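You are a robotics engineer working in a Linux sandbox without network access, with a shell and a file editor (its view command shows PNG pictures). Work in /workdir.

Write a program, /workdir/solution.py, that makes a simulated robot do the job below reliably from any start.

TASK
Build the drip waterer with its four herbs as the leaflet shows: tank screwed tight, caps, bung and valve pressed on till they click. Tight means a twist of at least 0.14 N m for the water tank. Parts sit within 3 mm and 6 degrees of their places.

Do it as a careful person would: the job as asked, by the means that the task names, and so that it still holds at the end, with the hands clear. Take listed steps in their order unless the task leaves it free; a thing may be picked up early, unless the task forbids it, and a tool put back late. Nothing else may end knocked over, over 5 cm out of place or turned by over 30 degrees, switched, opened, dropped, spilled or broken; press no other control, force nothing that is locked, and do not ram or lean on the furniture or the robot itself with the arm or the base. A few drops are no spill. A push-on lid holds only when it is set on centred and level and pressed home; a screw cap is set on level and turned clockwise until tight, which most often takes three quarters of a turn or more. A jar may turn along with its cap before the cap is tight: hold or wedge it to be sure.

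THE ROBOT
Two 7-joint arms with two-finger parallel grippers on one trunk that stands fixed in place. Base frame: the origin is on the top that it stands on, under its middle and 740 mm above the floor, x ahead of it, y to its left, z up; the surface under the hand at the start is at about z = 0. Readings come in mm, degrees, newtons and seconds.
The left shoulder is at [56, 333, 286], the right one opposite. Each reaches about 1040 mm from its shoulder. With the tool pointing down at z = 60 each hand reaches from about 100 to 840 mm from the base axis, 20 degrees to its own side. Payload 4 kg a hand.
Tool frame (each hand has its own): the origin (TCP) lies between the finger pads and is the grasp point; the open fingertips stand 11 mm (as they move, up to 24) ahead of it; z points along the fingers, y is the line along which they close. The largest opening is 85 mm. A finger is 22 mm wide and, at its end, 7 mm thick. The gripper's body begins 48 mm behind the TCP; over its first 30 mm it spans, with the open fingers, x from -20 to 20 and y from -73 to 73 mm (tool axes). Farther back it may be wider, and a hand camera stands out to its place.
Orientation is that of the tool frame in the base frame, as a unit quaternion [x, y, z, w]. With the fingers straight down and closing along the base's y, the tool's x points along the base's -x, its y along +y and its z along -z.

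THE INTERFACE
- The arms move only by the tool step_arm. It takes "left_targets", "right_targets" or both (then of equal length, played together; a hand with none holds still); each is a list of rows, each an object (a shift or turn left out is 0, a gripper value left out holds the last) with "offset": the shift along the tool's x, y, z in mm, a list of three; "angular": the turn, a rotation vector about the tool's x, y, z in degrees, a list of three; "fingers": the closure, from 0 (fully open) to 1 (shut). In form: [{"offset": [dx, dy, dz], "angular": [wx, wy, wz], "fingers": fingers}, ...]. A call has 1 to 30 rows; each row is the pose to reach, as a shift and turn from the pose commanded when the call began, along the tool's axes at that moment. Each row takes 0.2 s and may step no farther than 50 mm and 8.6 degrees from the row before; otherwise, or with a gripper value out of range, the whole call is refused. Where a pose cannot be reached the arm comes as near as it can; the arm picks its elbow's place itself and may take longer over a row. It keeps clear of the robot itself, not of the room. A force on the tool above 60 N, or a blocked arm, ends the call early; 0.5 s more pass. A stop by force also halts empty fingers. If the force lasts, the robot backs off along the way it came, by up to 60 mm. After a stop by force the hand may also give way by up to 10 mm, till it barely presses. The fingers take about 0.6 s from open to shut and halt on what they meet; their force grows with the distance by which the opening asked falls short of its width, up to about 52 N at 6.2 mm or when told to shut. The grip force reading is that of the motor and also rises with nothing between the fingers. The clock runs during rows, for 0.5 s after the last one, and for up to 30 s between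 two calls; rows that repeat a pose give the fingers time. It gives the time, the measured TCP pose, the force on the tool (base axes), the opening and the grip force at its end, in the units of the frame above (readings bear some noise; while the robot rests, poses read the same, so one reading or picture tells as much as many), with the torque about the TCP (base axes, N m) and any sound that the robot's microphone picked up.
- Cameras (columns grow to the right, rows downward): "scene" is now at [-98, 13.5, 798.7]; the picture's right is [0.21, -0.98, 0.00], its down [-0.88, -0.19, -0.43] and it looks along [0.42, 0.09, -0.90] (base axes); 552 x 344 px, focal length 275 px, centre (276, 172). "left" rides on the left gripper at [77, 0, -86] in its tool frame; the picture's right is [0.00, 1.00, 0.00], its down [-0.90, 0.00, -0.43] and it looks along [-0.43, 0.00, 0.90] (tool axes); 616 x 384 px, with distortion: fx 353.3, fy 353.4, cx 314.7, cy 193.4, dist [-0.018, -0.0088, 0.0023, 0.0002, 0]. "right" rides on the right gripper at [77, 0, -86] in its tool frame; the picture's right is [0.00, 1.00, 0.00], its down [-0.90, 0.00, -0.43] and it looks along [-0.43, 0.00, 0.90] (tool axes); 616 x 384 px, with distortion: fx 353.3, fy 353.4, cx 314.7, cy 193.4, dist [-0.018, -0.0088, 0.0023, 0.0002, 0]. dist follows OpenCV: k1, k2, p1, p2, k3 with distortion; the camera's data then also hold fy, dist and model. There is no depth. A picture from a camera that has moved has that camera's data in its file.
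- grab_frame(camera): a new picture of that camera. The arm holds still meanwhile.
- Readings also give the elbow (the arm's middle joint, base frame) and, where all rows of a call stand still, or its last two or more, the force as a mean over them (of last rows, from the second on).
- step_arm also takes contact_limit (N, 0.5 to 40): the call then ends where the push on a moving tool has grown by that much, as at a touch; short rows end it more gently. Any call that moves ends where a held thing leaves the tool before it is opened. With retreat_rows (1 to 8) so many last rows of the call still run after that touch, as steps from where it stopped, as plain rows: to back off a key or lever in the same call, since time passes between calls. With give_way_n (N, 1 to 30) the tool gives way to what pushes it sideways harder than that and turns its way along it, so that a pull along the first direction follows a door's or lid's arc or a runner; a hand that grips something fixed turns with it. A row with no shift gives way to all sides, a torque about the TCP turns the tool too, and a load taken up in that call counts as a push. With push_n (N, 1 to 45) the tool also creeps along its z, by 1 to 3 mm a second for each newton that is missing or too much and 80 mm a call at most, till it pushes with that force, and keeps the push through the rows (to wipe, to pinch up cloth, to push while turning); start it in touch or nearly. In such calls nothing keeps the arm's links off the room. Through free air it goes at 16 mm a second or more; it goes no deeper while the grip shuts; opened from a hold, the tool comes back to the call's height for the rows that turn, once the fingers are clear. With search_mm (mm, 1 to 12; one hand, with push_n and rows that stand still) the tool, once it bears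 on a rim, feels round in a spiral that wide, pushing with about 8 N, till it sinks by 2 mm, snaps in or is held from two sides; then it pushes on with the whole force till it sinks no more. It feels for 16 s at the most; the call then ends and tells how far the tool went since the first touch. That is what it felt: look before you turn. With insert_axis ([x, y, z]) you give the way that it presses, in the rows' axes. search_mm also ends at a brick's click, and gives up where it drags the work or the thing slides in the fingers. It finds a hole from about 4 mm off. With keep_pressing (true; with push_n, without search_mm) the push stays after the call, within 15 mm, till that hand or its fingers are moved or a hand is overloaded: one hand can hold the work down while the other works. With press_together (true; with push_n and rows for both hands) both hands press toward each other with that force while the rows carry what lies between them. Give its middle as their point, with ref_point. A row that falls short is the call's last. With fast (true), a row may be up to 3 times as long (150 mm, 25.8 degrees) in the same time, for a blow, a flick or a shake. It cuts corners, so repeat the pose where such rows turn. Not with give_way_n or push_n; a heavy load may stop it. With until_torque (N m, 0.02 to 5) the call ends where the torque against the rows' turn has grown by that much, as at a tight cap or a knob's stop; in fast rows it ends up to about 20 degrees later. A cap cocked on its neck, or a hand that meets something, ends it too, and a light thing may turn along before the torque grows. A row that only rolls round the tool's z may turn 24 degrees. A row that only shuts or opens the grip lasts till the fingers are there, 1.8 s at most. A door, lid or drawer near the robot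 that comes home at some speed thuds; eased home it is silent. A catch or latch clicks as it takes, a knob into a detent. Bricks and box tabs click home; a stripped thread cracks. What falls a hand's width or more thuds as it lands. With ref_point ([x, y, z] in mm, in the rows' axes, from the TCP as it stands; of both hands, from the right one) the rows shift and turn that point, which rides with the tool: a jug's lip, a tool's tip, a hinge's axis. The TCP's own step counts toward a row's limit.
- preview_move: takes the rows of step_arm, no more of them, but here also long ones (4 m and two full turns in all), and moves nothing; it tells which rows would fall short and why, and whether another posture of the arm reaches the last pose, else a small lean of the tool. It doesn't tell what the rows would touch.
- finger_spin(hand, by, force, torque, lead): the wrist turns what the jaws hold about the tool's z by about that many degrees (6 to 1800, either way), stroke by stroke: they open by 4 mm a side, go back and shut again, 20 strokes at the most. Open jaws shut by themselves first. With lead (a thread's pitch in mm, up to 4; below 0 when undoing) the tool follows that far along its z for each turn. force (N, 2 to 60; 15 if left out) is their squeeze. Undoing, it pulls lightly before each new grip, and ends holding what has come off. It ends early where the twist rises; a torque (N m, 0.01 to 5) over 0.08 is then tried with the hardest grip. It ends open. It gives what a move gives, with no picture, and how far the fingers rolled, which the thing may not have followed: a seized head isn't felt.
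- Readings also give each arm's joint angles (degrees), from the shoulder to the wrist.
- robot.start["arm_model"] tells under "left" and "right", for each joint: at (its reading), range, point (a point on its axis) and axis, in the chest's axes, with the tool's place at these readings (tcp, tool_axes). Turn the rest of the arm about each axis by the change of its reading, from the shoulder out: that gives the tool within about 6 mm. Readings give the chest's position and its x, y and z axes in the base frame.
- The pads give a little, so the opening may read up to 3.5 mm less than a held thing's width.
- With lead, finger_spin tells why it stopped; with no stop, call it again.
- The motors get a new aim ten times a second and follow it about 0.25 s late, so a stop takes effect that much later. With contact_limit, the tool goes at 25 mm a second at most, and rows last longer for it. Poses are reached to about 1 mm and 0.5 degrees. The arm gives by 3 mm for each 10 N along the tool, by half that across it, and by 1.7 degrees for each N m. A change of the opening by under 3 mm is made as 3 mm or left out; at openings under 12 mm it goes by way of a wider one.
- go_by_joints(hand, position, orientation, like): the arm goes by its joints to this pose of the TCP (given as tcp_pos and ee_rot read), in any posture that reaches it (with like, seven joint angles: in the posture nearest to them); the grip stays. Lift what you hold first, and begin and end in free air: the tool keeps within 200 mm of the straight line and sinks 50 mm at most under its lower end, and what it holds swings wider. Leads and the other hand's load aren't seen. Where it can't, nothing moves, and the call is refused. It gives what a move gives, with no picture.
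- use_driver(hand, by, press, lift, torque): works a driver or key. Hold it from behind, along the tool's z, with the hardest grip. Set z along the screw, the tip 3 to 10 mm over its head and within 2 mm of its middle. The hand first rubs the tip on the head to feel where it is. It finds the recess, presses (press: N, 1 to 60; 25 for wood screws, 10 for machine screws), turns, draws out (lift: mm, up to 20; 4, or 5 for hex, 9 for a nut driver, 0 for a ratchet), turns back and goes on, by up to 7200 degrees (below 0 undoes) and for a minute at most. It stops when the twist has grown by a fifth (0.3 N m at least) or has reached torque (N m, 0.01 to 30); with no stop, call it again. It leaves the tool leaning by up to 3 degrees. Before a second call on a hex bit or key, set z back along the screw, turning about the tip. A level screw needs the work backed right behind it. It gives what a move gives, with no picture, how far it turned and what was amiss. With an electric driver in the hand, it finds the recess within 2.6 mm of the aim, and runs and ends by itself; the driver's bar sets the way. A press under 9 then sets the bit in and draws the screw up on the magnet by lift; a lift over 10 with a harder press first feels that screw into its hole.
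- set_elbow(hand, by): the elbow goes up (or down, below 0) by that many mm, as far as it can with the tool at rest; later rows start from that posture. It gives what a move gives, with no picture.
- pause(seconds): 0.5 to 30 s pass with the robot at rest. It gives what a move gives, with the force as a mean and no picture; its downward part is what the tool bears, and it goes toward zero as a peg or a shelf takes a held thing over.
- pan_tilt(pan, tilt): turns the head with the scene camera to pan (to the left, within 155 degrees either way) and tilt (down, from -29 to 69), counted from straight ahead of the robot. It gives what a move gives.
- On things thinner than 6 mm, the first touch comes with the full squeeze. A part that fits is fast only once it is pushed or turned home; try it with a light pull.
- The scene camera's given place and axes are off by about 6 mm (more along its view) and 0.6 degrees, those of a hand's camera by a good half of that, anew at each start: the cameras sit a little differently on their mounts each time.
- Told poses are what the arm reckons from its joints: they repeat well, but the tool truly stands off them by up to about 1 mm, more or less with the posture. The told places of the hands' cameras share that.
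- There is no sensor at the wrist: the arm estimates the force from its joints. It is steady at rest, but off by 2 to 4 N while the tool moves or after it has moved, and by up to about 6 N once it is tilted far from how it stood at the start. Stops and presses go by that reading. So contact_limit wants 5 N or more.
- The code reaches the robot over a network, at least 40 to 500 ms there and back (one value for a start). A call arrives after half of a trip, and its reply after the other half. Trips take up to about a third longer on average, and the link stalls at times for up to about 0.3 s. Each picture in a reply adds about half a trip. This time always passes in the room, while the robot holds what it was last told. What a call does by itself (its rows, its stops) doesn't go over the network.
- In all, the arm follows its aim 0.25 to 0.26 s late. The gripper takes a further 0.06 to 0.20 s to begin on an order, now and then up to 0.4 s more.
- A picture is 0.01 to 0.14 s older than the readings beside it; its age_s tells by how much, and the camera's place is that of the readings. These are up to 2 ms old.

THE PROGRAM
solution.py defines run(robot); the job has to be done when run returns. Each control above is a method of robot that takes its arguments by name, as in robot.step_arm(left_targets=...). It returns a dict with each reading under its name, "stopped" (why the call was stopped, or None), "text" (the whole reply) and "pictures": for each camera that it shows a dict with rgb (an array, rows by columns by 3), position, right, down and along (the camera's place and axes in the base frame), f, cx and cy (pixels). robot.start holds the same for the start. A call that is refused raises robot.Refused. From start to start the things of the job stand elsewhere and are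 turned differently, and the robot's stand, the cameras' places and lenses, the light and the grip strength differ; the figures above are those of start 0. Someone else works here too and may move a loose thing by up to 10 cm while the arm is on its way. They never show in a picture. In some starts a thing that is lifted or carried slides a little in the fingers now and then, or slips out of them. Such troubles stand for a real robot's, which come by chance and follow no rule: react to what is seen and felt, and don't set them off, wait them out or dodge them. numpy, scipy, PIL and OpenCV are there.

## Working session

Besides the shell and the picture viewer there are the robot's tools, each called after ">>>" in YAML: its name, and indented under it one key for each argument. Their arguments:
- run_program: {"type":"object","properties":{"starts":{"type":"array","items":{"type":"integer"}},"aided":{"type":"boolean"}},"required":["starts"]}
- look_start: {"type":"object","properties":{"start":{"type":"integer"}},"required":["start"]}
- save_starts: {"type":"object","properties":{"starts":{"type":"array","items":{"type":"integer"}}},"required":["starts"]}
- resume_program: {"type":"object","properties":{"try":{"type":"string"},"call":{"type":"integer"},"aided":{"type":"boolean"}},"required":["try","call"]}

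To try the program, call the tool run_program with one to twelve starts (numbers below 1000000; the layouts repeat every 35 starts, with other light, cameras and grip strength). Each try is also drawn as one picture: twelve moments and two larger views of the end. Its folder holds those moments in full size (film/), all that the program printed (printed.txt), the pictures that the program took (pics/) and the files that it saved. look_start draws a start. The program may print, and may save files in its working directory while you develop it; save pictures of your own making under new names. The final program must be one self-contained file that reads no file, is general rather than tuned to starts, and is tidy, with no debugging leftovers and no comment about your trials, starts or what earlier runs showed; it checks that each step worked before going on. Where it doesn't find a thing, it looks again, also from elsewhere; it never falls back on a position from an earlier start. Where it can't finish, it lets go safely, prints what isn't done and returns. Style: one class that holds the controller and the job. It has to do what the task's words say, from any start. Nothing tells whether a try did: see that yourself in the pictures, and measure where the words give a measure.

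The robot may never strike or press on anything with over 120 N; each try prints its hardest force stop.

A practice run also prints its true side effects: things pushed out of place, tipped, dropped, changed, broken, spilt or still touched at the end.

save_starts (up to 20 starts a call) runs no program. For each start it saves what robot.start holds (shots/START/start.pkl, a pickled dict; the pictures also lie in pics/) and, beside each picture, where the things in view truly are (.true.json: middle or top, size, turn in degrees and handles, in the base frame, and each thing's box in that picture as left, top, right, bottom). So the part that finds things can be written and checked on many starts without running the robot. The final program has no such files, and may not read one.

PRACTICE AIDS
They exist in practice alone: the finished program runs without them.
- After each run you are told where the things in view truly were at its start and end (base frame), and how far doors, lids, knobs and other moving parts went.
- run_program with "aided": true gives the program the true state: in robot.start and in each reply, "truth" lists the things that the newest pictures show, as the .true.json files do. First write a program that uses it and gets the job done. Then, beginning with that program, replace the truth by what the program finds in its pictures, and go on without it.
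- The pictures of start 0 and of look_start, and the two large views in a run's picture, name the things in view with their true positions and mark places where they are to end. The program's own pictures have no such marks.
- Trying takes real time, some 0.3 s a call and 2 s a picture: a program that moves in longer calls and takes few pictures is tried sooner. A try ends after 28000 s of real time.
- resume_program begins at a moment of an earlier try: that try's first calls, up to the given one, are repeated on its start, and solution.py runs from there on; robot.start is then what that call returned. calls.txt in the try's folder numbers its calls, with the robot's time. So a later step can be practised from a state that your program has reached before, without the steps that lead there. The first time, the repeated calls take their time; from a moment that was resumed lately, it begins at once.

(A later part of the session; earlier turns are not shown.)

```bash
cd /workdir && ls && wc -l src/*.py main.py && cat solution.py && df -h . | tail -1 && ls runs | tail -20
```

```text
__pycache__
aided.py
build.py
col.py
colv.py
data.py
dev.py
dev2.py
dims.py
e1.py
e2.py
e3.py
e4.py
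e5.py
e6.py
e7.py
e8.py
ed.py
exp1.py
exp2.py
exp3.py
exp4.py
exp5.py
exp6.py
exp7.py
exp8.py
hard.py
held.py
kin.py
lg.sh
lib0.py
m_base.py
main.py
mock.py
mont.py
off.py
pf.py
pg.py
ph.py
pics
rec.py
rp.py
runs
shots
solution.py
src
st.py
start0
sv.py
t1.py
t10.py
t11.py
t12.py
t13.py
t14.py
t15.py
t16.py
t17.py
t18.py
t19.py
t2.py
t20.py
t21.py
t22.py
t23.py
t24.py
t25.py
t26.py
t27.py
t28.py
t29.py
t3.py
t30.py
t31.py
t32.py
t33.py
t34.py
t35.py
t36.py
t37.py
t38.py
t39.py
t4.py
t40.py
t41.py
t42.py
t43.py
t44.py
t45.py
t46.py
t47.py
t48.py
t49.py
t5.py
t50.py
t51.py
t52.py
t53.py
t54.py
t55.py
t56.py
t6.py
t60.py
t61.py
t62.py
t63.py
t64.py
t65.py
t66.py
t7.py
t8.py
t9.py
t_room.py
tmp
tr.py
vt.py
   194 src/a_geom.py
   159 src/b_kit.py
   324 src/c_see.py
   314 src/d_arm.py
   115 src/e_look.py
   171 src/f_find.py
   141 src/g_handle.py
   353 src/h_job.py
  1771 main.py
  3542 total
import sys; sys.path.insert(0,'/workdir')
from dev2 import run
/dev/vda        252G  7.0G   75G   9% /
032_start58
032_start60
032_start62
032_start8
033_start1
033_start12
033_start14
033_start19
033_start5
033_start8
034_start12
034_start19
034_start36
034_start37
034_start38
034_start39
034_start41
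034_start42
034_start44
034_start5
```

```bash
cd /workdir && cat src/h_job.py
```

```text
    # --------------------------------------------------------------------- fetching

    def choose(self, things, goal, seated):
        """The cheapest pair of an arm and one of the parts for a move to the goal, with its cost; or None."""
        pairs = []
        for thing, arm in itertools.product(things, sorted(self.arms.values(), key=self.handover)):
            extra = self.handover(arm) + 8 * max(0, thing.misses[arm.hand] - 1)
            extra += 200 * (seated and any(arm.hand in amiss for amiss in self.amiss))
            if thing.misses[arm.hand] < PATIENCE and all(cost > extra + 15 for cost, _, _ in pairs):
                ways = self.plan(arm, thing, goal, seated)
                if ways:
                    pairs.append((ways.cost.min() + extra + 30 * (1 - thing.quality), arm, thing))
        return min(pairs, key=lambda pair: pair[0], default=None)

    def room_at(self, places, thing):
        """How much room a hand would have round a part at these places on the bench."""
        bench = self.one("bench")
        above = gaps(places[:, None] + 200 * UP, np.zeros(1), self.solids(without=[thing], now=False)).min(1)
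        beside = gaps(places[:, None] + 30 * UP, np.zeros(1), self.solids(without=[thing, bench], now=False)).min(1)
        inside = apply(inverse(bench.pose), places)[:, :2]
        return np.min([above - 60, beside, np.minimum(inside - BAY[0], BAY[1] - inside).min(1)], axis=0)

    def clearings(self, thing, goal):
        """Yields resting poses at roomy places for a part on its way to the goal, the handiest first."""
        cells = self.bay_cells(25)
        scores = np.minimum(self.room_at(cells, thing), 90) - cdist(cells, [goal[:3, 3], thing.pose[:3, 3]]).sum(1) / 20
        for _ in range(12):
            place = cells[np.argmax(scores)]
            scores[np.linalg.norm(cells - place, axis=1) < 90] = -np.inf
            for tilt in SHAPES[thing.kind].lays:
                for heading in range(0, 360 if tilt else 1, 90):
                    yield resting(thing.kind, tilt, heading, *place[:2])

    def onward(self, thing, pose, goal):
        """What it would cost to bring a part from this pose to the goal, if need be by standing it up."""
        start, misses = thing.pose, thing.misses
        thing.pose, thing.misses = pose, dict.fromkeys(HANDS, 0)
        way, extra = self.choose([thing], goal, True), 0
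        if not way and pose[2, 2] < 0.9 and 0 in SHAPES[thing.kind].lays:
            way, extra = self.choose([thing], resting(thing.kind, 0, 0, *middle(thing.kind, pose)[:2]), False), 60
        thing.pose, thing.misses = start, misses
        return way[0] + extra if way else 1000

    def grippable(self, thing):
        return any(thing.misses[arm.hand] < PATIENCE and self.plan(arm, thing, thing.pose, False)
                   for arm in self.arms.values())

    def relay(self, thing, goal=None):
        """Moves or turns a part on the bench, such that it can then go to the goal; tells if there is a way."""
        plans, toward = [], thing.pose if goal is None else goal
        for pose in self.clearings(thing, toward) if self.grippable(thing) else []:
            there = self.choose([thing], pose, False)
            if there:
                plans.append((there[0] + (0 if goal is None else self.onward(thing, pose, goal)), there[1], pose))
            costs = sorted(plan[0] for plan in plans if plan[0] < 1000)
            if len(costs) > 3 or (costs and costs[0] < 70):
                break
        if plans:
            _, arm, pose = min(plans, key=lambda plan: plan[0])
            if self.pick(arm, thing, pose, False):
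                self.put_down(itertools.chain([pose], self.clearings(thing, toward)))
                thing.misses = dict.fromkeys(HANDS, 0)
        return bool(plans)

    def make_room(self, thing):
        """Frees a part that can't be gripped, by a push or by moving a neighbour; tells if there is a way."""
        def apart(other):
            return np.linalg.norm((middle(other.kind, other.pose) - middle(thing.kind, thing.pose))[:2])

        neighbours = sorted((other for other in self.strays() if 0 < apart(other) < 110), key=apart)
        return (not thing.parent and self.nudge(thing)) or any(self.relay(other) for other in neighbours)

    def shoves(self, thing, way):
        """Poses of the shut hand, with its tips on the bench, from which it can push a part along a way."""
        hand, centre = self.hand_balls(0), middle(thing.kind, thing.pose) * [1, 1, 0]
        tools = np.array([turn(z=a) @ turn(y=tilt) @ pointing(yaw, 0) for a, tilt in [(0, 0)] + list(
            itertools.product(range(0, 360, 45), (20, 38, 55))) for yaw in range(0, 360, 90)])
        tips = apply(tools, grid([-PAD_HALF, PAD_HALF], [-7, 7], [fingertip(0)]))
        tools[:, :3, 3] = centre - tips.mean(1) * [1, 1, 0] + (1.5 - tips[..., 2:].min(1)) * UP
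        tools = np.vstack([shift(*aside * np.cross(UP, unit(way))) @ tools for aside in (0, 9, -9)])
        body = gather([(thing.pose, piece) for piece in SHAPES[thing.kind].pieces])
        behind = np.arange(len(tools))
        while len(behind):
            tools[behind, :3, 3] -= 2.5 * unit(way)
            behind = behind[self.hand_gaps(tools[behind], hand, body).min(1) < 3]
        solids = self.solids(without=[thing], now=False)
        for move in (0 * way, 0.3 * way, 0.6 * way, way, way + 50 * UP):
            tools = tools[self.hand_gaps(shift(*move) @ tools, hand, solids).min(1) > 1] if len(tools) else tools
        return tools

    def nudge(self, thing):
        """Pushes a part that can't be gripped a little way toward more room; tells if there is a way."""
        ways, hand = 60 * unit(circle(1, 0, 24)), self.hand_balls(0)
        centre, (inner, radii) = middle(thing.kind, thing.pose), balls(SHAPES[thing.kind].pieces)
        passed = apply(thing.pose, inner) + np.linspace(0, ways, 5).reshape(-1, 1, 3)
        free = gaps(passed, radii, self.solids(without=[thing, self.one("bench")], now=False)).min(1).reshape(5, -1)
        scores = self.room_at(centre * [1, 1, 0] + 1.5 * ways, thing) + 10 * self.random.random(len(ways))
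        for way in ways[[k for k in np.argsort(-scores) if free[1:, k].min() > min(free[0, k], 3) - 1.5][:12]]:
            tools = self.shoves(thing, way)
            for arm in sorted(self.arms.values(), key=self.handover) if len(tools) else []:
                solids = self.solids(arm, now=False)
                found = self.options(arm, withdrawn(tools, HOVER), tools, (hand, hand), solids)
                if found:
                    last, good = self.follow(arm, found.joints, shift(*way) @ tools[found.index], 6)
                    found.cost += angle(tools[found.index, :3, 2], -UP) / 4
                    found.cost[~good | (self.arm_gaps(arm, last, solids) < 12)] = np.inf
                if found and np.isfinite(found.cost.min()):
                    self.engage(arm)
                    self.set_fingers(arm, 0)
                    best = self.reach(arm, found)
                    if best is not None:
                        self.shove(arm, thing, tools[found.index[best]], way)
                        return True
        return False

    def shove(self, arm, thing, start, way):
        """Comes down behind a part, pushes it along, and looks where it has got to."""
        hover = self.tool(arm)
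        self.glide(arm, withdrawn(start, 25), pace=20)
        if not self.glide(arm, start, pace=5, contact_limit=6)["stopped"] or self.tool(arm)[2, 3] < start[2, 3] + 2:
            self.glide(arm, shift(*way + UP) @ self.tool(arm), pace=5, contact_limit=10)
            thing.pose = shift(*0.8 * (self.tool(arm) - start)[:3, 3] * [1, 1, 0]) @ thing.pose
        self.glide(arm, shift(*-5 * unit(way)) @ self.tool(arm), withdrawn(self.tool(arm), 40), hover, pace=15)
        thing.range, thing.misses, thing.looks = 1000.0, dict.fromkeys(HANDS, 0), []
        self.inspect(thing)

    def fetch(self, kind, goal):
        """Gets a part of this kind into a hand, held such that it can go to the goal."""
        centre = goal[:3, 3]
        for _ in range(12):
            if not self.loose(kind):
                self.search(kind, centre * [1, 1, 0])
            things = [thing for thing in self.loose(kind) if thing.parent] or self.loose(kind)
            best = self.choose(things, goal, True)
            thing = best[2] if best else things[self.random.integers(len(things))]
            centre = thing.pose[:3, 3]
            if best:
                if self.pick(best[1], thing, goal, True):
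                    return
            elif thing.range > 340 and not thing.parent:
                self.inspect(thing)
                thing.range = min(thing.range, 340)
            elif not self.relay(thing, goal) and not self.make_room(thing):
                thing.misses = dict.fromkeys(HANDS, 0)
                raise RuntimeError(f"the {kind} is out of reach")
        raise RuntimeError(f"no {kind} could be picked up")

    # ---------------------------------------------------------------------- fitting

    def push(self, arm, force, move=np.zeros(6), **extra):
        """Presses straight down, while the tool makes a move that is given in the base's axes."""
        axes = self.tool(arm)[:3, :3]
        rows = [{"offset": list(share * move[:3] @ axes), "angular": list(share * move[3:] @ axes)}
                for share in (0.25, 0.5, 0.75, 1, 1, 1)]
        return self.command("step_arm", **{arm.hand + "_targets": rows}, push_n=force, insert_axis=list(-axes[2]),
                            **extra)

    def locate(self, view, thing):
        """Measures a piece of the waterer anew, by what bears it if it is hidden; None if it isn't where it was.

        The cross and what it bears can rock on the post; that tilt is in the pose given, but isn't kept.
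        """
        frame, rock = shift(*middle(thing.kind, thing.pose)), {"base": 0, "cross": 1.2}.get(thing.kind, 0.4)
        if thing.kind != "post":
            fit = self.fit(view, thing, [2, 2, 0.7, rock, rock, 0.7 * SHAPES[thing.kind].square], frame, reach=4)
            if fit.support > SEEN:
                self.update(thing, frame @ twist(fit.change * [1, 1, 0, 0, 0, 1]) @ inverse(frame) @ thing.pose)
                return fit.pose
        seen = self.locate(view, thing.parent) if thing.parent else None
        return None if seen is None else seen @ inverse(thing.parent.pose) @ thing.pose

    def insert(self, step, parent, spin):
        """Lowers the held part into its seat; tells what was amiss, if anything."""
        arm, thing = self.held.arm, self.held.thing
        firm = step.parent != "cross" or step.fixing == "screw"

        def left():
            return thing.pose[2, 3] - (parent.pose @ step.seat)[2, 3]

        for attempt, aside in enumerate((0, 0, 2.5, -2.5)):
            view = self.picture(arm)
            if self.measure_held(view) and SHAPES[thing.kind].size < 30 and "has slid" not in self.amiss:
                return "has slid"
            seen = self.locate(view, parent)
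            if seen is None and "finds no seat" not in self.amiss:
                return "finds no seat"
            end = (parent.pose if seen is None else seen) @ step.seat @ spin @ inverse(self.held.grip)
            end = shift(*aside * np.cross(UP, end[:3, 1])) @ end
            self.glide(arm, shift(z=step.depth + 4) @ end, pace=10)
            self.glide(arm, shift(z=step.drop - 1.5) @ end, pace=3, contact_limit=6)
            self.note(f"left {left():.1f}")
            if firm and left() > 1.5:
                self.push(arm, 12, **({"search_mm": 3} if attempt and left() > step.entry + 1 else {}))
                self.note(f"pushed, left {left():.1f}")
            if left() < step.entry:
                return None
            self.glide(arm, shift(z=step.depth + 20) @ end, pace=4)
        return "doesn't go in"

    def press(self, arm, forces, tip):
        """Pushes harder and harder till a snap has been heard, then eases off.

        tip: the level direction in which the seat tips under the push, or zeros; the hand tips along.
        """
        move = np.r_[6 * tip, 11 * np.cross(UP, tip)]
        self.push(arm, 12, move)
        for force in forces:
            if "snap" not in self.heard:
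                self.push(arm, force)
                self.note(f"pressed {force}")
        self.push(arm, 6, -move)
        self.note("eased")

    def press_on_top(self, arm, thing, tip):
        """Presses a part home with the shut fingertips."""
        tool, top = self.tool(arm), apply(thing.pose, UP[None] * SHAPES[thing.kind].points.max(0))[0]
        low = np.clip(-5 * tool[2, 0], -1, 1) * PAD_HALF
        end = shift(*top - apply(tool, np.array([[low, 0, fingertip(0)]]))[0]) @ tool
        self.glide(arm, shift(z=12) @ end, pace=10, opening=0)
        self.glide(arm, shift(z=-6) @ end, pace=3, contact_limit=6)
        self.press(arm, (25, 35, 45, 45), tip)
        self.glide(arm, shift(z=15) @ end, tool, pace=10)

    def screw(self, arm):
        """Turns the held part; tells whether it has got tight.  If it jams at once, it is undone again."""
        self.held, rolled, tight = None, 0, False
        while not tight and rolled < 3600:
            reply = self.command("finger_spin", hand=arm.hand, by=900, force=20, torque=TIGHT, lead=PITCH)
            rolled, tight = rolled + max(reply["fingers rolled"], 30), "torque asked" in (reply["stopped"] or "")
        self.note(f"spun {rolled}")
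        if tight and rolled < 270:
            self.command("finger_spin", hand=arm.hand, by=-rolled - 90, force=20, lead=-PITCH)
        return tight and rolled >= 270

    def sits(self, arm, thing):
        """Tells whether a part shows in its seat, from here or else from two more places."""
        view, tools = self.picture(arm), []
        for _ in range(3):
            if view:
                fit = self.fit(view, thing, [1.5, 1.5, 3, 1.5, 1.5, 0.5 * SHAPES[thing.kind].square], reach=5)
                if fit.support > SEEN:
                    return True
                tools.append(self.tool(view.arm))
            view = self.look_at(middle(thing.kind, thing.pose), (220, 280), avoid=tools)
        return False

    def install(self, step):
        """Carries out one step of the leaflet."""
        parent = self.one(step.parent)
        goal = shift(z=step.drop) @ parent.pose @ step.seat
        if not self.held:
            self.fetch(step.kind, goal)
        arm, thing = self.held.arm, self.held.thing
        tip = unit((goal - parent.pose)[:3, 3] * [1, 1, 0]) * (step.kind == "cap")
        there = self.carry(goal, step.depth - step.drop + 20, parent, tip)
        self.heard, fast, amiss = "", not step.fixing, None
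        try:
            amiss = self.insert(step, parent, there[0]) if there else f"can't get there in the {arm.hand} hand"
            if not amiss and step.fixing == "press":
                self.press(arm, (20, 27, 34), tip)
            elif not amiss and step.fixing == "screw":
                fast = self.screw(arm)
        except RuntimeError:
            if self.held:
                raise
            self.things.append(thing)  # it has left the fingers over its seat, and may have got there
            self.fumbled = None
        if amiss:
            self.amiss.append(amiss)
            if amiss != "finds no seat":
                self.put_down(self.clearings(thing, goal))
            if amiss == "finds no seat" or self.amiss.count("doesn't go in") == 2:
                self.find_again(arm)
            raise RuntimeError(f"the {thing.kind} {amiss}")
        thing.pose, thing.parent, thing.state = parent.pose @ step.seat @ there[0], parent, "seated"
        self.let_go(arm, there[1], 60)
        if not self.sits(arm, thing):
            self.forget(thing)
            raise RuntimeError(f"the {thing.kind} isn't in its seat")
        if step.fixing == "press":
            if "snap" not in self.heard:
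                self.press_on_top(arm, thing, tip)
            fast = "snap" in self.heard
        if not fast:
            thing.state, thing.misses = "loose", dict.fromkeys(HANDS, 0)
            raise RuntimeError(f"the {thing.kind} isn't fast in its seat")

    def find_again(self, arm):
        """Finds the waterer, as far as it is built, after it may have been moved."""
        base, built = self.one("base"), self.of_state("seated")
        self.glide(arm, shift(z=60) @ self.tool(arm))
        SHAPES["waterer"] = shape([moved(piece, inverse(base.pose) @ thing.pose)
                                   for thing in [base] + built for piece in SHAPES[thing.kind].pieces])
        self.update(base, self.find_fixture("waterer", base.pose, (540, 620), 130, 45, [base] + built).pose)
        tools = []
        for spread, reach in (([8, 8, 0, 0, 0, 3], 10), ([2, 2, 0, 0, 0, 0.7], 4)):
            view = self.look_at(base.pose[:3, 3] + 25 * UP, (320, 400, 480), avoid=tools)
            if view:
                tools.append(self.tool(view.arm))
                fit = self.fit(view, base, spread, reach=reach)
                if fit.support > SEEN:
                    self.update(base, fit.pose)

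    def find_dropped(self):
        """Takes the hand away from where a part slipped out of it, and looks at the bench there."""
        arm, self.fumbled = self.fumbled, None
        tool = self.tool(arm)
        self.glide(arm, withdrawn(tool, 60), contact_limit=10)
        self.set_fingers(arm, 85)
        view = self.look_at(tool[:3, 3] * [1, 1, 0], (380, 460))
        if view:
            self.spot(view)

    def achieve(self, step):
        """Tries a step till it is done."""
        self.amiss = []
        for _ in range(8):
            try:
                if self.fumbled:
                    self.find_dropped()
                return self.install(step)
            except RuntimeError as trouble:
                print(f"Trying again, as {trouble}.")
        raise RuntimeError(f"the {step.kind} couldn't be fitted")

    def finish(self):
        """Puts down what is still held and takes both hands away."""
        if self.held:
            self.put_down(self.clearings(self.held.thing, self.held.thing.pose))
        for arm in self.arms.values():
            if not arm.parked:
                self.park(arm)

    def work(self, steps):
        steps = list(steps)
        try:
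            if not self.things:
                self.survey()
            while steps:
                self.achieve(steps[0])
                del steps[0]
        except (RuntimeError, self.robot.Refused) as trouble:
            print(f"Stopped, as {trouble}. Not fitted: {', '.join(step.kind for step in steps)}.")
        try:
            self.finish()
        except (RuntimeError, self.robot.Refused) as trouble:
            print(f"The hands aren't put away, as {trouble}.")
        return not steps


def run(robot):
    Builder(robot).work(STEPS)
```

```bash
cd /workdir && cat src/g_handle.py
```

```text
    # --------------------------------------------------------------------- handling

    def descents(self, arm, width, ends, rise, solids, slant=False):
        """Postures for coming down to any of the tool poses round a part, with the opening to use."""
        found = None
        for opening, extra in ((width + 15, 0), (width + 7, 6)):
            hands = self.hand_balls(opening), self.hand_balls(width)
            more = self.options(arm, withdrawn(ends, rise, slant), ends, hands, solids)
            if more:
                more.cost, more.opening = more.cost + extra, np.full(len(more.cost), opening)
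                found = join([found, more])
            if found and found.cost.min() < 6:
                break
        return found

    def plan(self, arm, thing, goal, seated, now=False):
        """Ways for an arm to pick a part up such that it can then set it down at the goal."""
        kind, pose, solids = thing.kind, thing.pose, self.solids(arm, [thing], now=now)
        form, slants, ways = SHAPES[kind], [], []
        for lean, roll in itertools.product([0] if seated and kind == "tank" else range(-165, 181, 15), (0, 15, 30)):
            froms, tos = spun(kind, pose, lean, roll), spun(kind, goal, lean)
            if len(froms) and len(tos):
                tilt = max(angle((poses[0] @ pointing(0, lean))[:3, 2], -UP) for poses in (froms, tos))
                if tilt < angle(pose[:3, 2], goal[:3, 2]) + (47 if seated else 65):
                    blind = 22 * seated * np.exp(-((lean + 52) / 28) ** 2)  # the fingers would hide the seat
                    slants.append((tilt / 3 + roll + blind, lean, froms, tos))
        for grasp in form.grasps[:1 if seated else None]:
            for cost, lean, froms, tos in sorted(slants, key=lambda each: each[0]):
                if any(way.cost.min() < cost + 8 for way in ways):
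                    break
                high = seated or kind == "cross"  # held any lower, the cross's arms wedge on the fingers
                floors = [above_bench(froms[0]), (UP, form.reach) if high else above_bench(tos[0])]
                grip, share = hold(kind, grasp, lean, floors)
                picks = share > 0.3 and self.descents(arm, grasp[2], froms @ grip, HOVER, solids, not thing.parent)
                places = picks and self.descents(arm, grasp[2], tos @ grip, 50, solids)
                if places:
                    onward = (self.duration(picks.joints, places.joints) + places.cost).min(1)
                    picks.cost += cost + onward + 25 * (1 - share)
                    picks.spins, picks.grips = inverse(pose) @ froms[picks.index], np.tile(grip, (len(onward), 1, 1))
                    picks.widths = np.full(len(onward), grasp[2])
                    ways.append(picks)
            if ways:
                break
        return join(ways)

    def reach(self, arm, ways):
        if not ways:
            return None
        ways.cost += self.duration(self.joints(arm), ways.joints)[0]
        return self.travel(arm, ways)

    def pick(self, arm, thing, goal, seated):
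        """Looks at a part from close by and lifts it; tells whether it is then in the hand."""
        self.engage(arm)
        ways = self.plan(arm, thing, goal, seated, now=True)
        if ways:
            ways.cost += 5 * thing.misses[arm.hand] * self.random.random(len(ways.cost))
        best = self.reach(arm, ways)
        thing.misses[arm.hand] += PATIENCE if best is None else 1
        if best is None:
            return False
        width = ways.widths[best]
        if self.opening(arm) < width + 25:
            self.set_fingers(arm, 85)
        hover, view = self.tool(arm), self.picture(arm)
        if not self.confirm(view, thing):
            return False
        end = thing.pose @ ways.spins[best] @ ways.grips[best]
        high, lower, low = (withdrawn(end, HOVER - way, not thing.parent) for way in (0, 10, 20))
        off = untwist(inverse(hover) @ high)
        room = self.hand_gaps(end[None], self.hand_balls(ways.opening[best]), self.solids(arm, [thing]))
        if np.linalg.norm(off[:3]) > 20 or np.linalg.norm(off[3:]) > 12 or room.min() < -0.5:
            return False
        self.glide(arm, lower, low, opening=ways.opening[best])
        if not self.glide(arm, end, pace=15, contact_limit=8)["stopped"] or self.tool(arm)[2, 3] < end[2, 3] + 1.5:
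            self.set_fingers(arm, width - SHAPES[thing.kind].squeeze)
            if abs(self.opening(arm) - width + 0.5) < 2.2:
                rest = untwist(inverse(self.tool(arm)) @ end) * [1, 0, 1, 0, 1, 0]
                self.held = Record(arm=arm, thing=thing, width=width, grip=twist(rest) @ inverse(ways.grips[best]))
                thing.state, thing.parent, thing.looks = "held", None, []
            else:
                self.set_fingers(arm, ways.opening[best])
        self.glide(arm, high, pace=15)
        return bool(self.held)

    def carry(self, goal, rise, onto=None, across=np.zeros(3)):
        """Brings the held part to rise above the goal; tells the part's turn there and how far to open.

        It is best if the thing that it goes onto is in sight, and if the jaws are square to across.
        """
        arm, thing, grip = self.held.arm, self.held.thing, self.held.grip
        self.engage(arm)
        poses = spun(thing.kind, goal, np.degrees(np.arctan2(grip[2, 0], -grip[2, 2])))
        ways = self.descents(arm, self.held.width, poses @ inverse(grip), rise, self.solids(arm))
        if ways and onto:
            points = apply(onto.pose, SHAPES[onto.kind].points[::5])
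            shown = in_sight(shift(z=rise) @ poses @ inverse(grip), points, self.held.width)
            ways.cost += (20 * np.abs(poses[:, :3, 1] @ across) + 20 * np.exp(-shown / 0.1))[ways.index]
        best = self.reach(arm, ways)
        return None if best is None else (inverse(goal) @ poses[ways.index[best]], ways.opening[best])

    def fit_held(self, view, grip, spread):
        """Fits the held part, starting from a pose in the tool."""
        tool, thing = self.tool(self.held.arm), self.held.thing
        thing.pose = tool @ grip
        return self.fit(view, thing, spread, tool @ shift(z=fingertip(self.held.width) - 12))

    def measure_held(self, view):
        """Measures how the part lies in the fingers; tells whether it has slid, which has to fit clearly better."""
        held, tool = self.held, self.tool(self.held.arm)
        stayed = self.fit_held(view, held.grip, [0.8, 0.8, 0.5, 0.3, 0.6, 0.3])
        starts = [shift(z=z) for z in range(-8, 13, 4)] + [shift(x=x) for x in (-8, -4, 4, 8)]
        fits = [self.fit_held(view, start @ held.grip, [3, 0.8, 3, 0.3, 4, 0.3]) for start in starts]
        pads = inverse(tool @ shift(z=fingertip(held.width) - 12))
        slides = np.array([untwist(pads @ fit.pose @ inverse(pads @ tool @ held.grip)) for fit in fits])
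        scores = [fit.support for fit in fits] - 0.015 * np.linalg.norm(slides * np.repeat([1, 0.7], 3), axis=1)
        slid = max(scores) > max(stayed.support + 0.05, 0.4)
        if slid or stayed.support > 0.48:
            held.grip = inverse(tool) @ (fits[np.argmax(scores)] if slid else stayed).pose
        held.thing.pose = tool @ held.grip
        return slid

    def let_go(self, arm, opening, rise):
        self.held = None
        self.set_fingers(arm, opening)
        self.glide(arm, shift(z=rise) @ self.tool(arm), pace=12)

    def put_down(self, goals):
        """Sets the held part on the bench, at the first of the goals that it can be brought to."""
        arm, thing = self.held.arm, self.held.thing
        for goal in goals:
            there = self.carry(goal, 50)
            if there:
                self.measure_held(self.picture(arm))
                end = goal @ there[0] @ inverse(self.held.grip)
                self.glide(arm, shift(z=10) @ end, shift(z=-1) @ end, pace=10, contact_limit=5)
                thing.pose, thing.state, thing.range = goal, "loose", 1000.0
                self.let_go(arm, there[1], HOVER)
                return
        raise RuntimeError(f"there is no place to put the {thing.kind} down")
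```

```bash
cd /workdir && cat src/a_geom.py src/b_kit.py
```

```text
"""Builds the drip waterer in the order of its leaflet.

The head camera finds the bench; the hand cameras find every part by its colour and
measure it by fitting its outline.  Each part is then picked, measured again in the
fingers, set into its seat and checked.  Units: mm, degrees, newtons; poses are 4 x 4.
"""
import itertools
from types import SimpleNamespace as Record

import cv2
import numpy as np
from scipy.sparse.csgraph import dijkstra
from scipy.spatial.distance import cdist
from scipy.spatial.transform import Rotation

HANDS = ("right", "left")
UP = np.array([0.0, 0.0, 1.0])


# ---------------------------------------------------------------------------- geometry

def shift(x=0.0, y=0.0, z=0.0):
    pose = np.eye(4)
    pose[:3, 3] = x, y, z
    return pose


def twist(step):
    """The pose of a shift followed by a rotation vector."""
    pose = shift(*step[:3])
    pose[:3, :3] = cv2.Rodrigues(np.radians(step[3:6]))[0]
    return pose


def turn(x=0.0, y=0.0, z=0.0):
    return twist([0.0, 0.0, 0.0, x, y, z])


def untwist(pose):
    return np.r_[pose[:3, 3], Rotation.from_matrix(pose[:3, :3]).as_rotvec(degrees=True)]


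def inverse(pose):
    return np.linalg.inv(pose)


def apply(pose, points):
    return points @ np.swapaxes(pose[..., :3, :3], -1, -2) + pose[..., None, :3, 3]


def unit(vectors):
    return vectors / (np.linalg.norm(vectors, axis=-1, keepdims=True) + 1e-9)


def angle(a, b):
    return np.degrees(np.arccos(np.clip((unit(a) * unit(b)).sum(-1), -1, 1)))


def pointing(yaw, tilt):
    """A tool that points down; a positive tilt brings its camera to the low side."""
    return turn(z=yaw) @ turn(y=180.0 - tilt)


def grid(*axes):
    return np.stack(np.meshgrid(*axes, indexing="ij"), -1).reshape(-1, len(axes))


def join(records):
    """One record of arrays from several; None if there are none."""
    records = [vars(record) for record in records if record]
    return Record(**{key: np.concatenate([r[key] for r in records]) for key in records[0]}) if records else None


def circle(radius, z, sides):
    """A polygon whose sides touch the circle; with four sides, a square."""
    angles = (np.arange(sides) + 0.5) * 2 * np.pi / sides
    corner = radius / np.cos(np.pi / sides)
    return np.c_[corner * np.cos(angles), corner * np.sin(angles), np.full(sides, z)]


def box(low, high, colour=None, at=np.eye(4)):
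    low, high = np.array(low, float), np.array(high, float)
    return Record(colour=colour, points=apply(at, grid(*zip(low, high))), rounding=0.0,
                  frame=at @ shift(*(low + high) / 2), half=np.abs(high - low) / 2)


def lathe(profile, colour=None, at=np.eye(4), sides=32):
    """A convex turned piece from its (height, radius) profile."""
    heights, radii = np.array(profile, float).T
    points = np.vstack([circle(radius, z, sides) for z, radius in profile])
    return Record(colour=colour, points=apply(at, points), rounding=radii.max(),
                  frame=at @ shift(z=(heights[0] + heights[-1]) / 2),
                  half=np.array([radii.max(), radii.max(), np.ptp(heights) / 2]))


def moved(piece, pose):
    return Record(**{**vars(piece), "points": apply(pose, piece.points), "frame": pose @ piece.frame})


def rim(radius, z, colour, at=np.eye(4), sides=24, hole=False):
    """An edge on a level face, which shows more of the colour than the hole or ground beside it."""
    points = apply(at, circle(radius, z, sides))[::-1 if hole else 1]
    return Record(colour=colour, start=points, end=np.roll(points, -1, 0), normal=at[:3, 2])


def gather(placed):
    """Packs (pose, piece) pairs into arrays for distance and sight tests."""
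    return Record(into=inverse(np.array([pose @ piece.frame for pose, piece in placed])),
                  half=np.array([piece.half for _, piece in placed]),
                  rounding=np.array([piece.rounding for _, piece in placed]))


def gaps(centres, radii, solids):
    """For each set of balls (first axis) and each solid, the room between them."""
    into = solids.into[:, :3].astype(np.float32)
    flat = centres.reshape(-1, 3).astype(np.float32)
    core = (solids.half - solids.rounding[:, None] * [1, 1, 0]).astype(np.float32)
    x, y, z = (np.maximum(np.abs(flat @ into[:, k, :3].T + into[:, k, 3]) - core[:, k], 0) for k in range(3))
    side = np.maximum(np.sqrt(x * x + y * y) - solids.rounding.astype(np.float32), 0)
    apart = np.sqrt(side * side + z * z).reshape(len(centres), len(radii), len(into))
    return (apart - radii[:, None].astype(np.float32)).min(1)


def hidden(eye, points, solids, pad=0.0):
    """Which points lie behind or inside a solid, seen from the eye."""
    start = apply(solids.into, eye[None])
    way = apply(solids.into, points) - start + 1e-9
    half = solids.half[:, None] + pad
    a, b = (-half - start) / way, (half - start) / way
    enter, leave = np.minimum(a, b).max(2), np.maximum(a, b).min(2)
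    crossed = (enter < leave) & (enter < 1) & (enter > 0)
    along = -(start[..., :2] * way[..., :2]).sum(2) / (way[..., :2] ** 2).sum(2)
    nearest = start[..., :2] + np.clip(along, enter, np.minimum(leave, 1))[..., None] * way[..., :2]
    radius = np.where(solids.rounding > 0, solids.rounding + pad, np.inf)[:, None]
    return (crossed & (np.linalg.norm(nearest, axis=2) < radius)).any(0)


def balls(pieces, largest=60.0):
    """Balls that fill the pieces, as centres and radii."""
    centres, radii = [], []
    for piece in pieces:
        radius = min(piece.half.min(), largest)
        axes = [np.linspace(-room, room, int(np.ceil(room / radius - 0.1)) + 1) for room in piece.half - radius]
        inner = grid(*axes)
        if piece.rounding:
            out = np.linalg.norm(inner[:, :2], axis=1, keepdims=True) + 1e-9
            inner[:, :2] *= np.minimum(1, (piece.rounding - radius) / out)
        centres.append(apply(piece.frame, inner))
        radii.append(np.full(len(inner), radius + 0.25 * max(radius - 4, 0) * (not piece.rounding)))
    return np.vstack(centres), np.concatenate(radii)


def zyz(rotations):
    """Both sets of Euler angles of the rotations."""
    first = np.stack([np.arctan2(rotations[:, 1, 2], rotations[:, 0, 2]),
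                      np.arccos(np.clip(rotations[:, 2, 2], -1, 1)),
                      np.arctan2(rotations[:, 2, 1], -rotations[:, 2, 0])], 1)
    return first, first * [1, -1, 1] + [np.pi, 0, np.pi]


# ------------------------------------------------------------------------ the gripper

CAMERA = shift(77, 0, -86) @ turn(y=-25.5) @ turn(z=90)
PAD_HALF = 11.0
HOVER = 95.0
PATIENCE = 4
SEEN = 0.55
PARKED = np.array([0.0, -15, 0, 50, 0, 60, 0])


def fingertip(opening):
    """How far the fingertips stand ahead of the TCP."""
    return -32.85 + np.sqrt(57.15 ** 2 - (opening / 2 - 5.3) ** 2)


def fingers(opening):
    tip, inner = fingertip(opening), opening / 2
    return [box([-wide, side * (inner + near), tip - back], [wide, side * (inner + far), tip - front])
            for side in (1, -1)
            for wide, near, far, back, front in ((PAD_HALF, 0, 7, 38, 0), (8, 7, 14, 40, 6), (14, 2, 33, 54, 36))
            ] + [box([-19, side * (inner - 5), -60], [19, side * min(inner + 42, 73), tip - 48]) for side in (1, -1)]


def pad(side):
    """The pad of a fully open finger, with its rounded end."""
    piece = box([-11, side * 42.5, -27], [11, side * 49.3, 11], "black")
    piece.points = np.array([[x * mirror, side * y, z] for x, z in ((10.7, -27), (10.7, 7.5), (9.3, 9.9), (0, 10.7))
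                             for mirror in (1, -1) for y in (42.5, 49.3)])
    return piece


HAND_BODY = [box([-20, -73, -100], [20, 73, -50]), lathe([(-170, 42), (-80, 42)]),
             lathe([(-330, 50), (-150, 50)]), box([30, -17, -118], [100, 17, -80]),
             box([-58, -17, -121], [-26, 17, -81]), box([30, -47, -169], [74, 47, -137])]


# ---------------------------------------------------------------------------- the kit

CORNERS = [shift(58 * x, 58 * y) for x, y in ((1, 1), (1, -1), (-1, -1), (-1, 1))]
DRAIN = shift(x=-78)
UNDERSIDE = turn(x=180)
RACK_HOLES = [shift(-23.5, y) for y in (-72, -23.5, 25, 73.5)] + [shift(26.5, y) for y in (25, 73.5)]
POST_IN_RACK = shift(26.5, -47, 4)


def shape(pieces, rims=(), count=0, rests=(0,), lays=(0,), square=False, grasps=(), squeeze=9.0, reach=0.0):
    """A kind of thing.

    rests: the tilts at which it can lie; lays: those at which it may be put down; grasps: the bands (lowest and
    highest place, width) by which it can be held, the first for fitting it; reach: the lowest height on it that
    the fingers may cover in its seat.
    """
    points = np.vstack([piece.points for piece in pieces])
    return Record(pieces=pieces, rims=list(rims), count=count, rests=rests, lays=lays, square=square, grasps=grasps,
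                  squeeze=squeeze, reach=reach, points=points, size=np.linalg.norm(np.ptp(points, axis=0)) / 2)


SHAPES = {
    "base": shape(
        [box([-103, -103, 0], [103, 103, 16], "plate"), box([-18, -18, 16], [18, 18, 44], "plate"),
         lathe([(16, 11), (28.5, 11)], "plate", DRAIN)]
        + [lathe([(16, 26.5), (30.5, 26.5)], "plate", at) for at in CORNERS]
        + [box([97, -104, 10], [104, 104, 20.5], "plate", turn(z=a)) for a in (0, 90, 180, 270)],
        [rim(10.2, 44, "light", sides=4, hole=True), rim(17.85, 44, "light", sides=4),
         rim(5.9, 28.5, "light", DRAIN, 12, hole=True), rim(11.05, 28.5, "light", DRAIN, 12),
         rim(98.2, 20.5, "light", sides=4, hole=True)]
        + [rim(23.2, 30.5, "light", at, hole=True) for at in CORNERS]
        + [rim(26.5, 30.5, "light", at) for at in CORNERS], square=True),
    "cross": shape(
        [box([-18.8, -18.8, 0], [18.8, 18.8, 29.7], "green"), lathe([(30, 5.2), (42, 5.2)], "green")]
        + [lathe([(24, 6.3), (72, 6.3)], "green", turn(z=a) @ shift(z=19) @ turn(y=90)) for a in (45, 135, 225, 315)]
        + [lathe([(7.3, 11.5), (30.8, 11.5)], "green", at) for at in CORNERS]
        + [lathe([(30.8, 9), (35.7, 9)], "green", at) for at in CORNERS],
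        [rim(5.7, 35.7, "light", at, 12, hole=True) for at in CORNERS],
        count=1, square=True, grasps=[(20, 30, 38.4)], reach=22),
    "tank": shape(
        [lathe([(0, 29.5), (17.5, 29.5)], "green"), lathe([(17.5, 29), (100, 29.5)], "clear")],
        [rim(29.5, 100, "clear"), rim(26.3, 100, "clear", hole=True)],
        count=1, rests=(90, 0), lays=(0, 90), grasps=[(45, 100, 59), (18, 50, 59)], squeeze=6, reach=40),
    "lid": shape(
        [lathe([(6, 29.5), (16, 29.5), (18, 11)], "green"), lathe([(0, 22.5), (6, 22.5)], "green"),
         lathe([(16, 10.7), (30, 10.7)], "green")],
        [rim(4.8, 30, "light", sides=12, hole=True)],
        count=1, grasps=[(18, 30, 21.4)], squeeze=7, reach=19),
    "herb": shape(
        [lathe([(46, 21), (47, 21)], "soil"), lathe([(38.5, 25), (46, 25)], "clay"),
         lathe([(0, 18), (38.5, 22.5)], "clay"), lathe([(47, 14), (70, 14), (83, 5)], "soil")],
        [rim(21.5, 46, "clay", hole=True)],
        count=4, grasps=[(38.5, 46, 50)], squeeze=4, reach=18),
    "strainer": shape(
        [lathe([(16, 29.5), (31, 29.5)], "white"), lathe([(0, 25), (2, 26.5), (16, 26.5)], "white")],
        [rim(23.5, 31, "light", hole=True)],
        count=1, grasps=[(16, 31, 59)], squeeze=5, reach=19),
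    "cap": shape(
        [lathe([(0, 12.3), (18.6, 12.3), (20, 11.5)], "red")],
        [rim(11.5, 20, "any"), rim(12.3, 0, "any", UNDERSIDE), rim(9.5, 0, "light", UNDERSIDE, hole=True)],
        count=4, rests=(0, 90, 180), lays=(0, 90), grasps=[(0, 20, 25)]),
    "bung": shape(
        [lathe([(10.3, 11.65), (23.8, 11.65), (25, 11)], "yellow"), lathe([(0, 3.6), (2, 4.8), (10.3, 4.8)], "yellow")],
        [rim(11, 25, "any"), rim(11.65, -10.3, "any", UNDERSIDE), rim(3.9, 0, "any", UNDERSIDE, 12)],
        count=1, rests=(0, 54, 90, 180), lays=(90,), grasps=[(10, 25, 24.2)], reach=11.5),
    "valve": shape(
        [lathe([(10.3, 8.7), (24, 8.7), (25, 7.8)], "blue"), lathe([(0, 3), (2.4, 4), (10.3, 4)], "blue")],
        [rim(7.8, 25, "any"), rim(8.7, -10.3, "any", UNDERSIDE), rim(3.3, 0, "any", UNDERSIDE, 12)],
        count=1, rests=(90, 0, 180), lays=(90,), grasps=[(10, 25, 18), (19, 37, 18)], reach=8),
    "dripper": shape(
        [lathe([(42.2, 7.3), (52, 7.3)], "black"), lathe([(0.2, 1.4), (10.8, 4.8), (42.2, 4.8)], "black")],
        [rim(6.8, 52, "any")],
        count=4, rests=(86,), lays=(86,), grasps=[(42, 52, 14.6), (14, 32, 9.6), (2, 18, 9.6)], squeeze=6, reach=28),
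    "post": shape(
        [lathe([(0, 8.4), (2, 10), (148, 10), (150, 8.4)], "any", sides=4)], [rim(8.4, 150, "any", sides=4)],
        rests=(90,), lays=(90,), square=True, grasps=[(115, 150, 20)], reach=90),
    "rack": shape(
        [lathe([(30, 5.5), (31, 5.5)], "hole", at, 12) for at in RACK_HOLES] + [box([-49, -97, 0], [49, 97, 30])],
        [rim(5.5, 30, "light", at, 12, hole=True) for at in RACK_HOLES]),
    "leaflet": shape(
        [box([-2, -213, 0], [2, 213, 90], "paper", turn(y=22)), box([-2, -213, 0], [14, 213, 318], at=turn(y=22)),
         box([-14, -213, 0], [2, 213, 305], at=shift(x=192) @ turn(y=-14)), box([60, -213, 0], [150, 213, 150])]),
    "bench": shape(
        [box([-800, -20, -100], [20, 2500, -2]), box([10, -100, -100], [200, 2500, 1500]),
         box([-1500, -200, -100], [200, -10, 1500]), box([-560, 1025, 0], [-285, 2500, 85]),
         box([-560, 1095, 0], [-285, 2500, 170]), box([-285, 1105, 0], [0, 2500, 320]),
         box([-600, -20, 1150], [20, 2500, 1500])]),
    "open hand": shape(
        [pad(side) for side in (1, -1)]
        + [box([-wide, side * near, -60], [wide, side * far, front]) for side in (1, -1)
           for wide, near, far, front in ((8, 49, 58, 4), (19, 37, 73, -24))]),
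    "low things": shape([box([-830, 0, 0], [0, 2500, 170])]),
    "tall things": shape([box([-270, 330, 0], [0, 2500, 320])]),
}
RACK_ON_BENCH, LEAFLET_ON_BENCH = shift(-298, 329), shift(-222, 612)
BAY = np.array([[-790, 10], [-10, 1090]])
MAST = [lathe([(0, 54), (100, 54)]), box([-125, -36, 95], [68, 36, 135]),
        lathe([(0, 26), (660, 26)], at=shift(-20, 0, 100) @ turn(y=-7))]
HEAD_ROOM = [box([-170, -60, 130], [40, 60, 620]), box([-260, -130, 620], [30, 130, 1100])]


TIGHT, PITCH = 0.28, 2.0


def step(kind, parent, seat, depth, entry, fixing=None, drop=0.0):
    """A step of the leaflet.  seat: the part's place on its parent; depth: how far it goes in; entry: the way
    that is left when it is surely in; drop: how far it slides by itself, as the fingers can't follow."""
    return Record(kind=kind, parent=parent, seat=seat, depth=depth, entry=entry, fixing=fixing, drop=drop)


STEPS = ([step("bung", "base", DRAIN @ shift(z=18.5), 10, 7.5, "press")]
         + [step("herb", "base", at @ shift(z=16), 14.5, 10) for at in CORNERS]
         + [step("post", "base", shift(z=16), 28, 23), step("cross", "post", shift(z=132), 18, 13)]
         + [step("dripper", "cross", at @ shift(z=-6.3), 42, 26, drop=12) for at in CORNERS]
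         + [step("cap", "cross", at @ shift(z=30.8), 15, 5, "press") for at in CORNERS]
         + [step("tank", "cross", shift(z=30), 12, 10, "screw"), step("strainer", "tank", shift(z=82.5), 17.5, 11),
            step("lid", "strainer", shift(z=24), 7, 3.5), step("valve", "lid", shift(z=20.5), 10, 7.5, "press")])


def hold(kind, grasp, lean, floors):
    """The tool's pose on a part at which the pads cover most of a grasp's band, and that share.

    floors: (normal, level) pairs, in the part's frame, that the fingers have to stay above.
    """
    form, (low, high, width) = SHAPES[kind], grasp
    tip = fingertip(width)
    places = grid(np.arange(-24.0, 25), np.arange(low - 25, high + 25))
    tools = np.tile(pointing(0, lean), (len(places), 1, 1))
    tools[:, [0, 2], 3] = places
    into = inverse(tools)
    band = apply(into, grid([0], [0], np.linspace(low, high, 15)))
    share = ((np.abs(band[..., 0]) < PAD_HALF - 0.5) & (np.abs(band[..., 2] - tip + 18) < 17.5)).mean(1)
    share *= apply(into, form.points[::4])[..., 2].min(1) > -42
    tips = apply(tools, grid([-PAD_HALF, PAD_HALF], [-width / 2 - 4, width / 2 + 4], [tip]))
    for normal, level in floors:
        share *= (tips @ normal).min(1) >= level
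    best = np.argmax(share - 0.004 * np.linalg.norm(band.mean(1) - [0, 0, tip - 14], axis=1))
    return tools[best], share[best]


def spun(kind, pose, lean, roll=0):
    """The poses, the same but for a turn about the part's axis, from which it can be held with this lean
    and with the jaws' line this far off level."""
    poses = pose @ np.array([turn(z=spin) for spin in range(0, 360, 90 if SHAPES[kind].square else 15)])
    tools = poses @ pointing(0, lean)
    return poses[(np.abs(np.abs(tools[:, 2, 1]) - np.sin(np.radians(roll))) < 0.12) & (tools[:, 2, 2] < 0.1)]


def withdrawn(tools, way, slant=True):
    """The tool poses, drawn back halfway between straight up and along the fingers, or else straight up."""
    tools = tools.copy()
    tools[..., :3, 3] += way * unit(UP - slant * tools[..., :3, 2])
    return tools


def above_bench(pose):
    return pose[2, :3], 2.0 - pose[2, 3]
```

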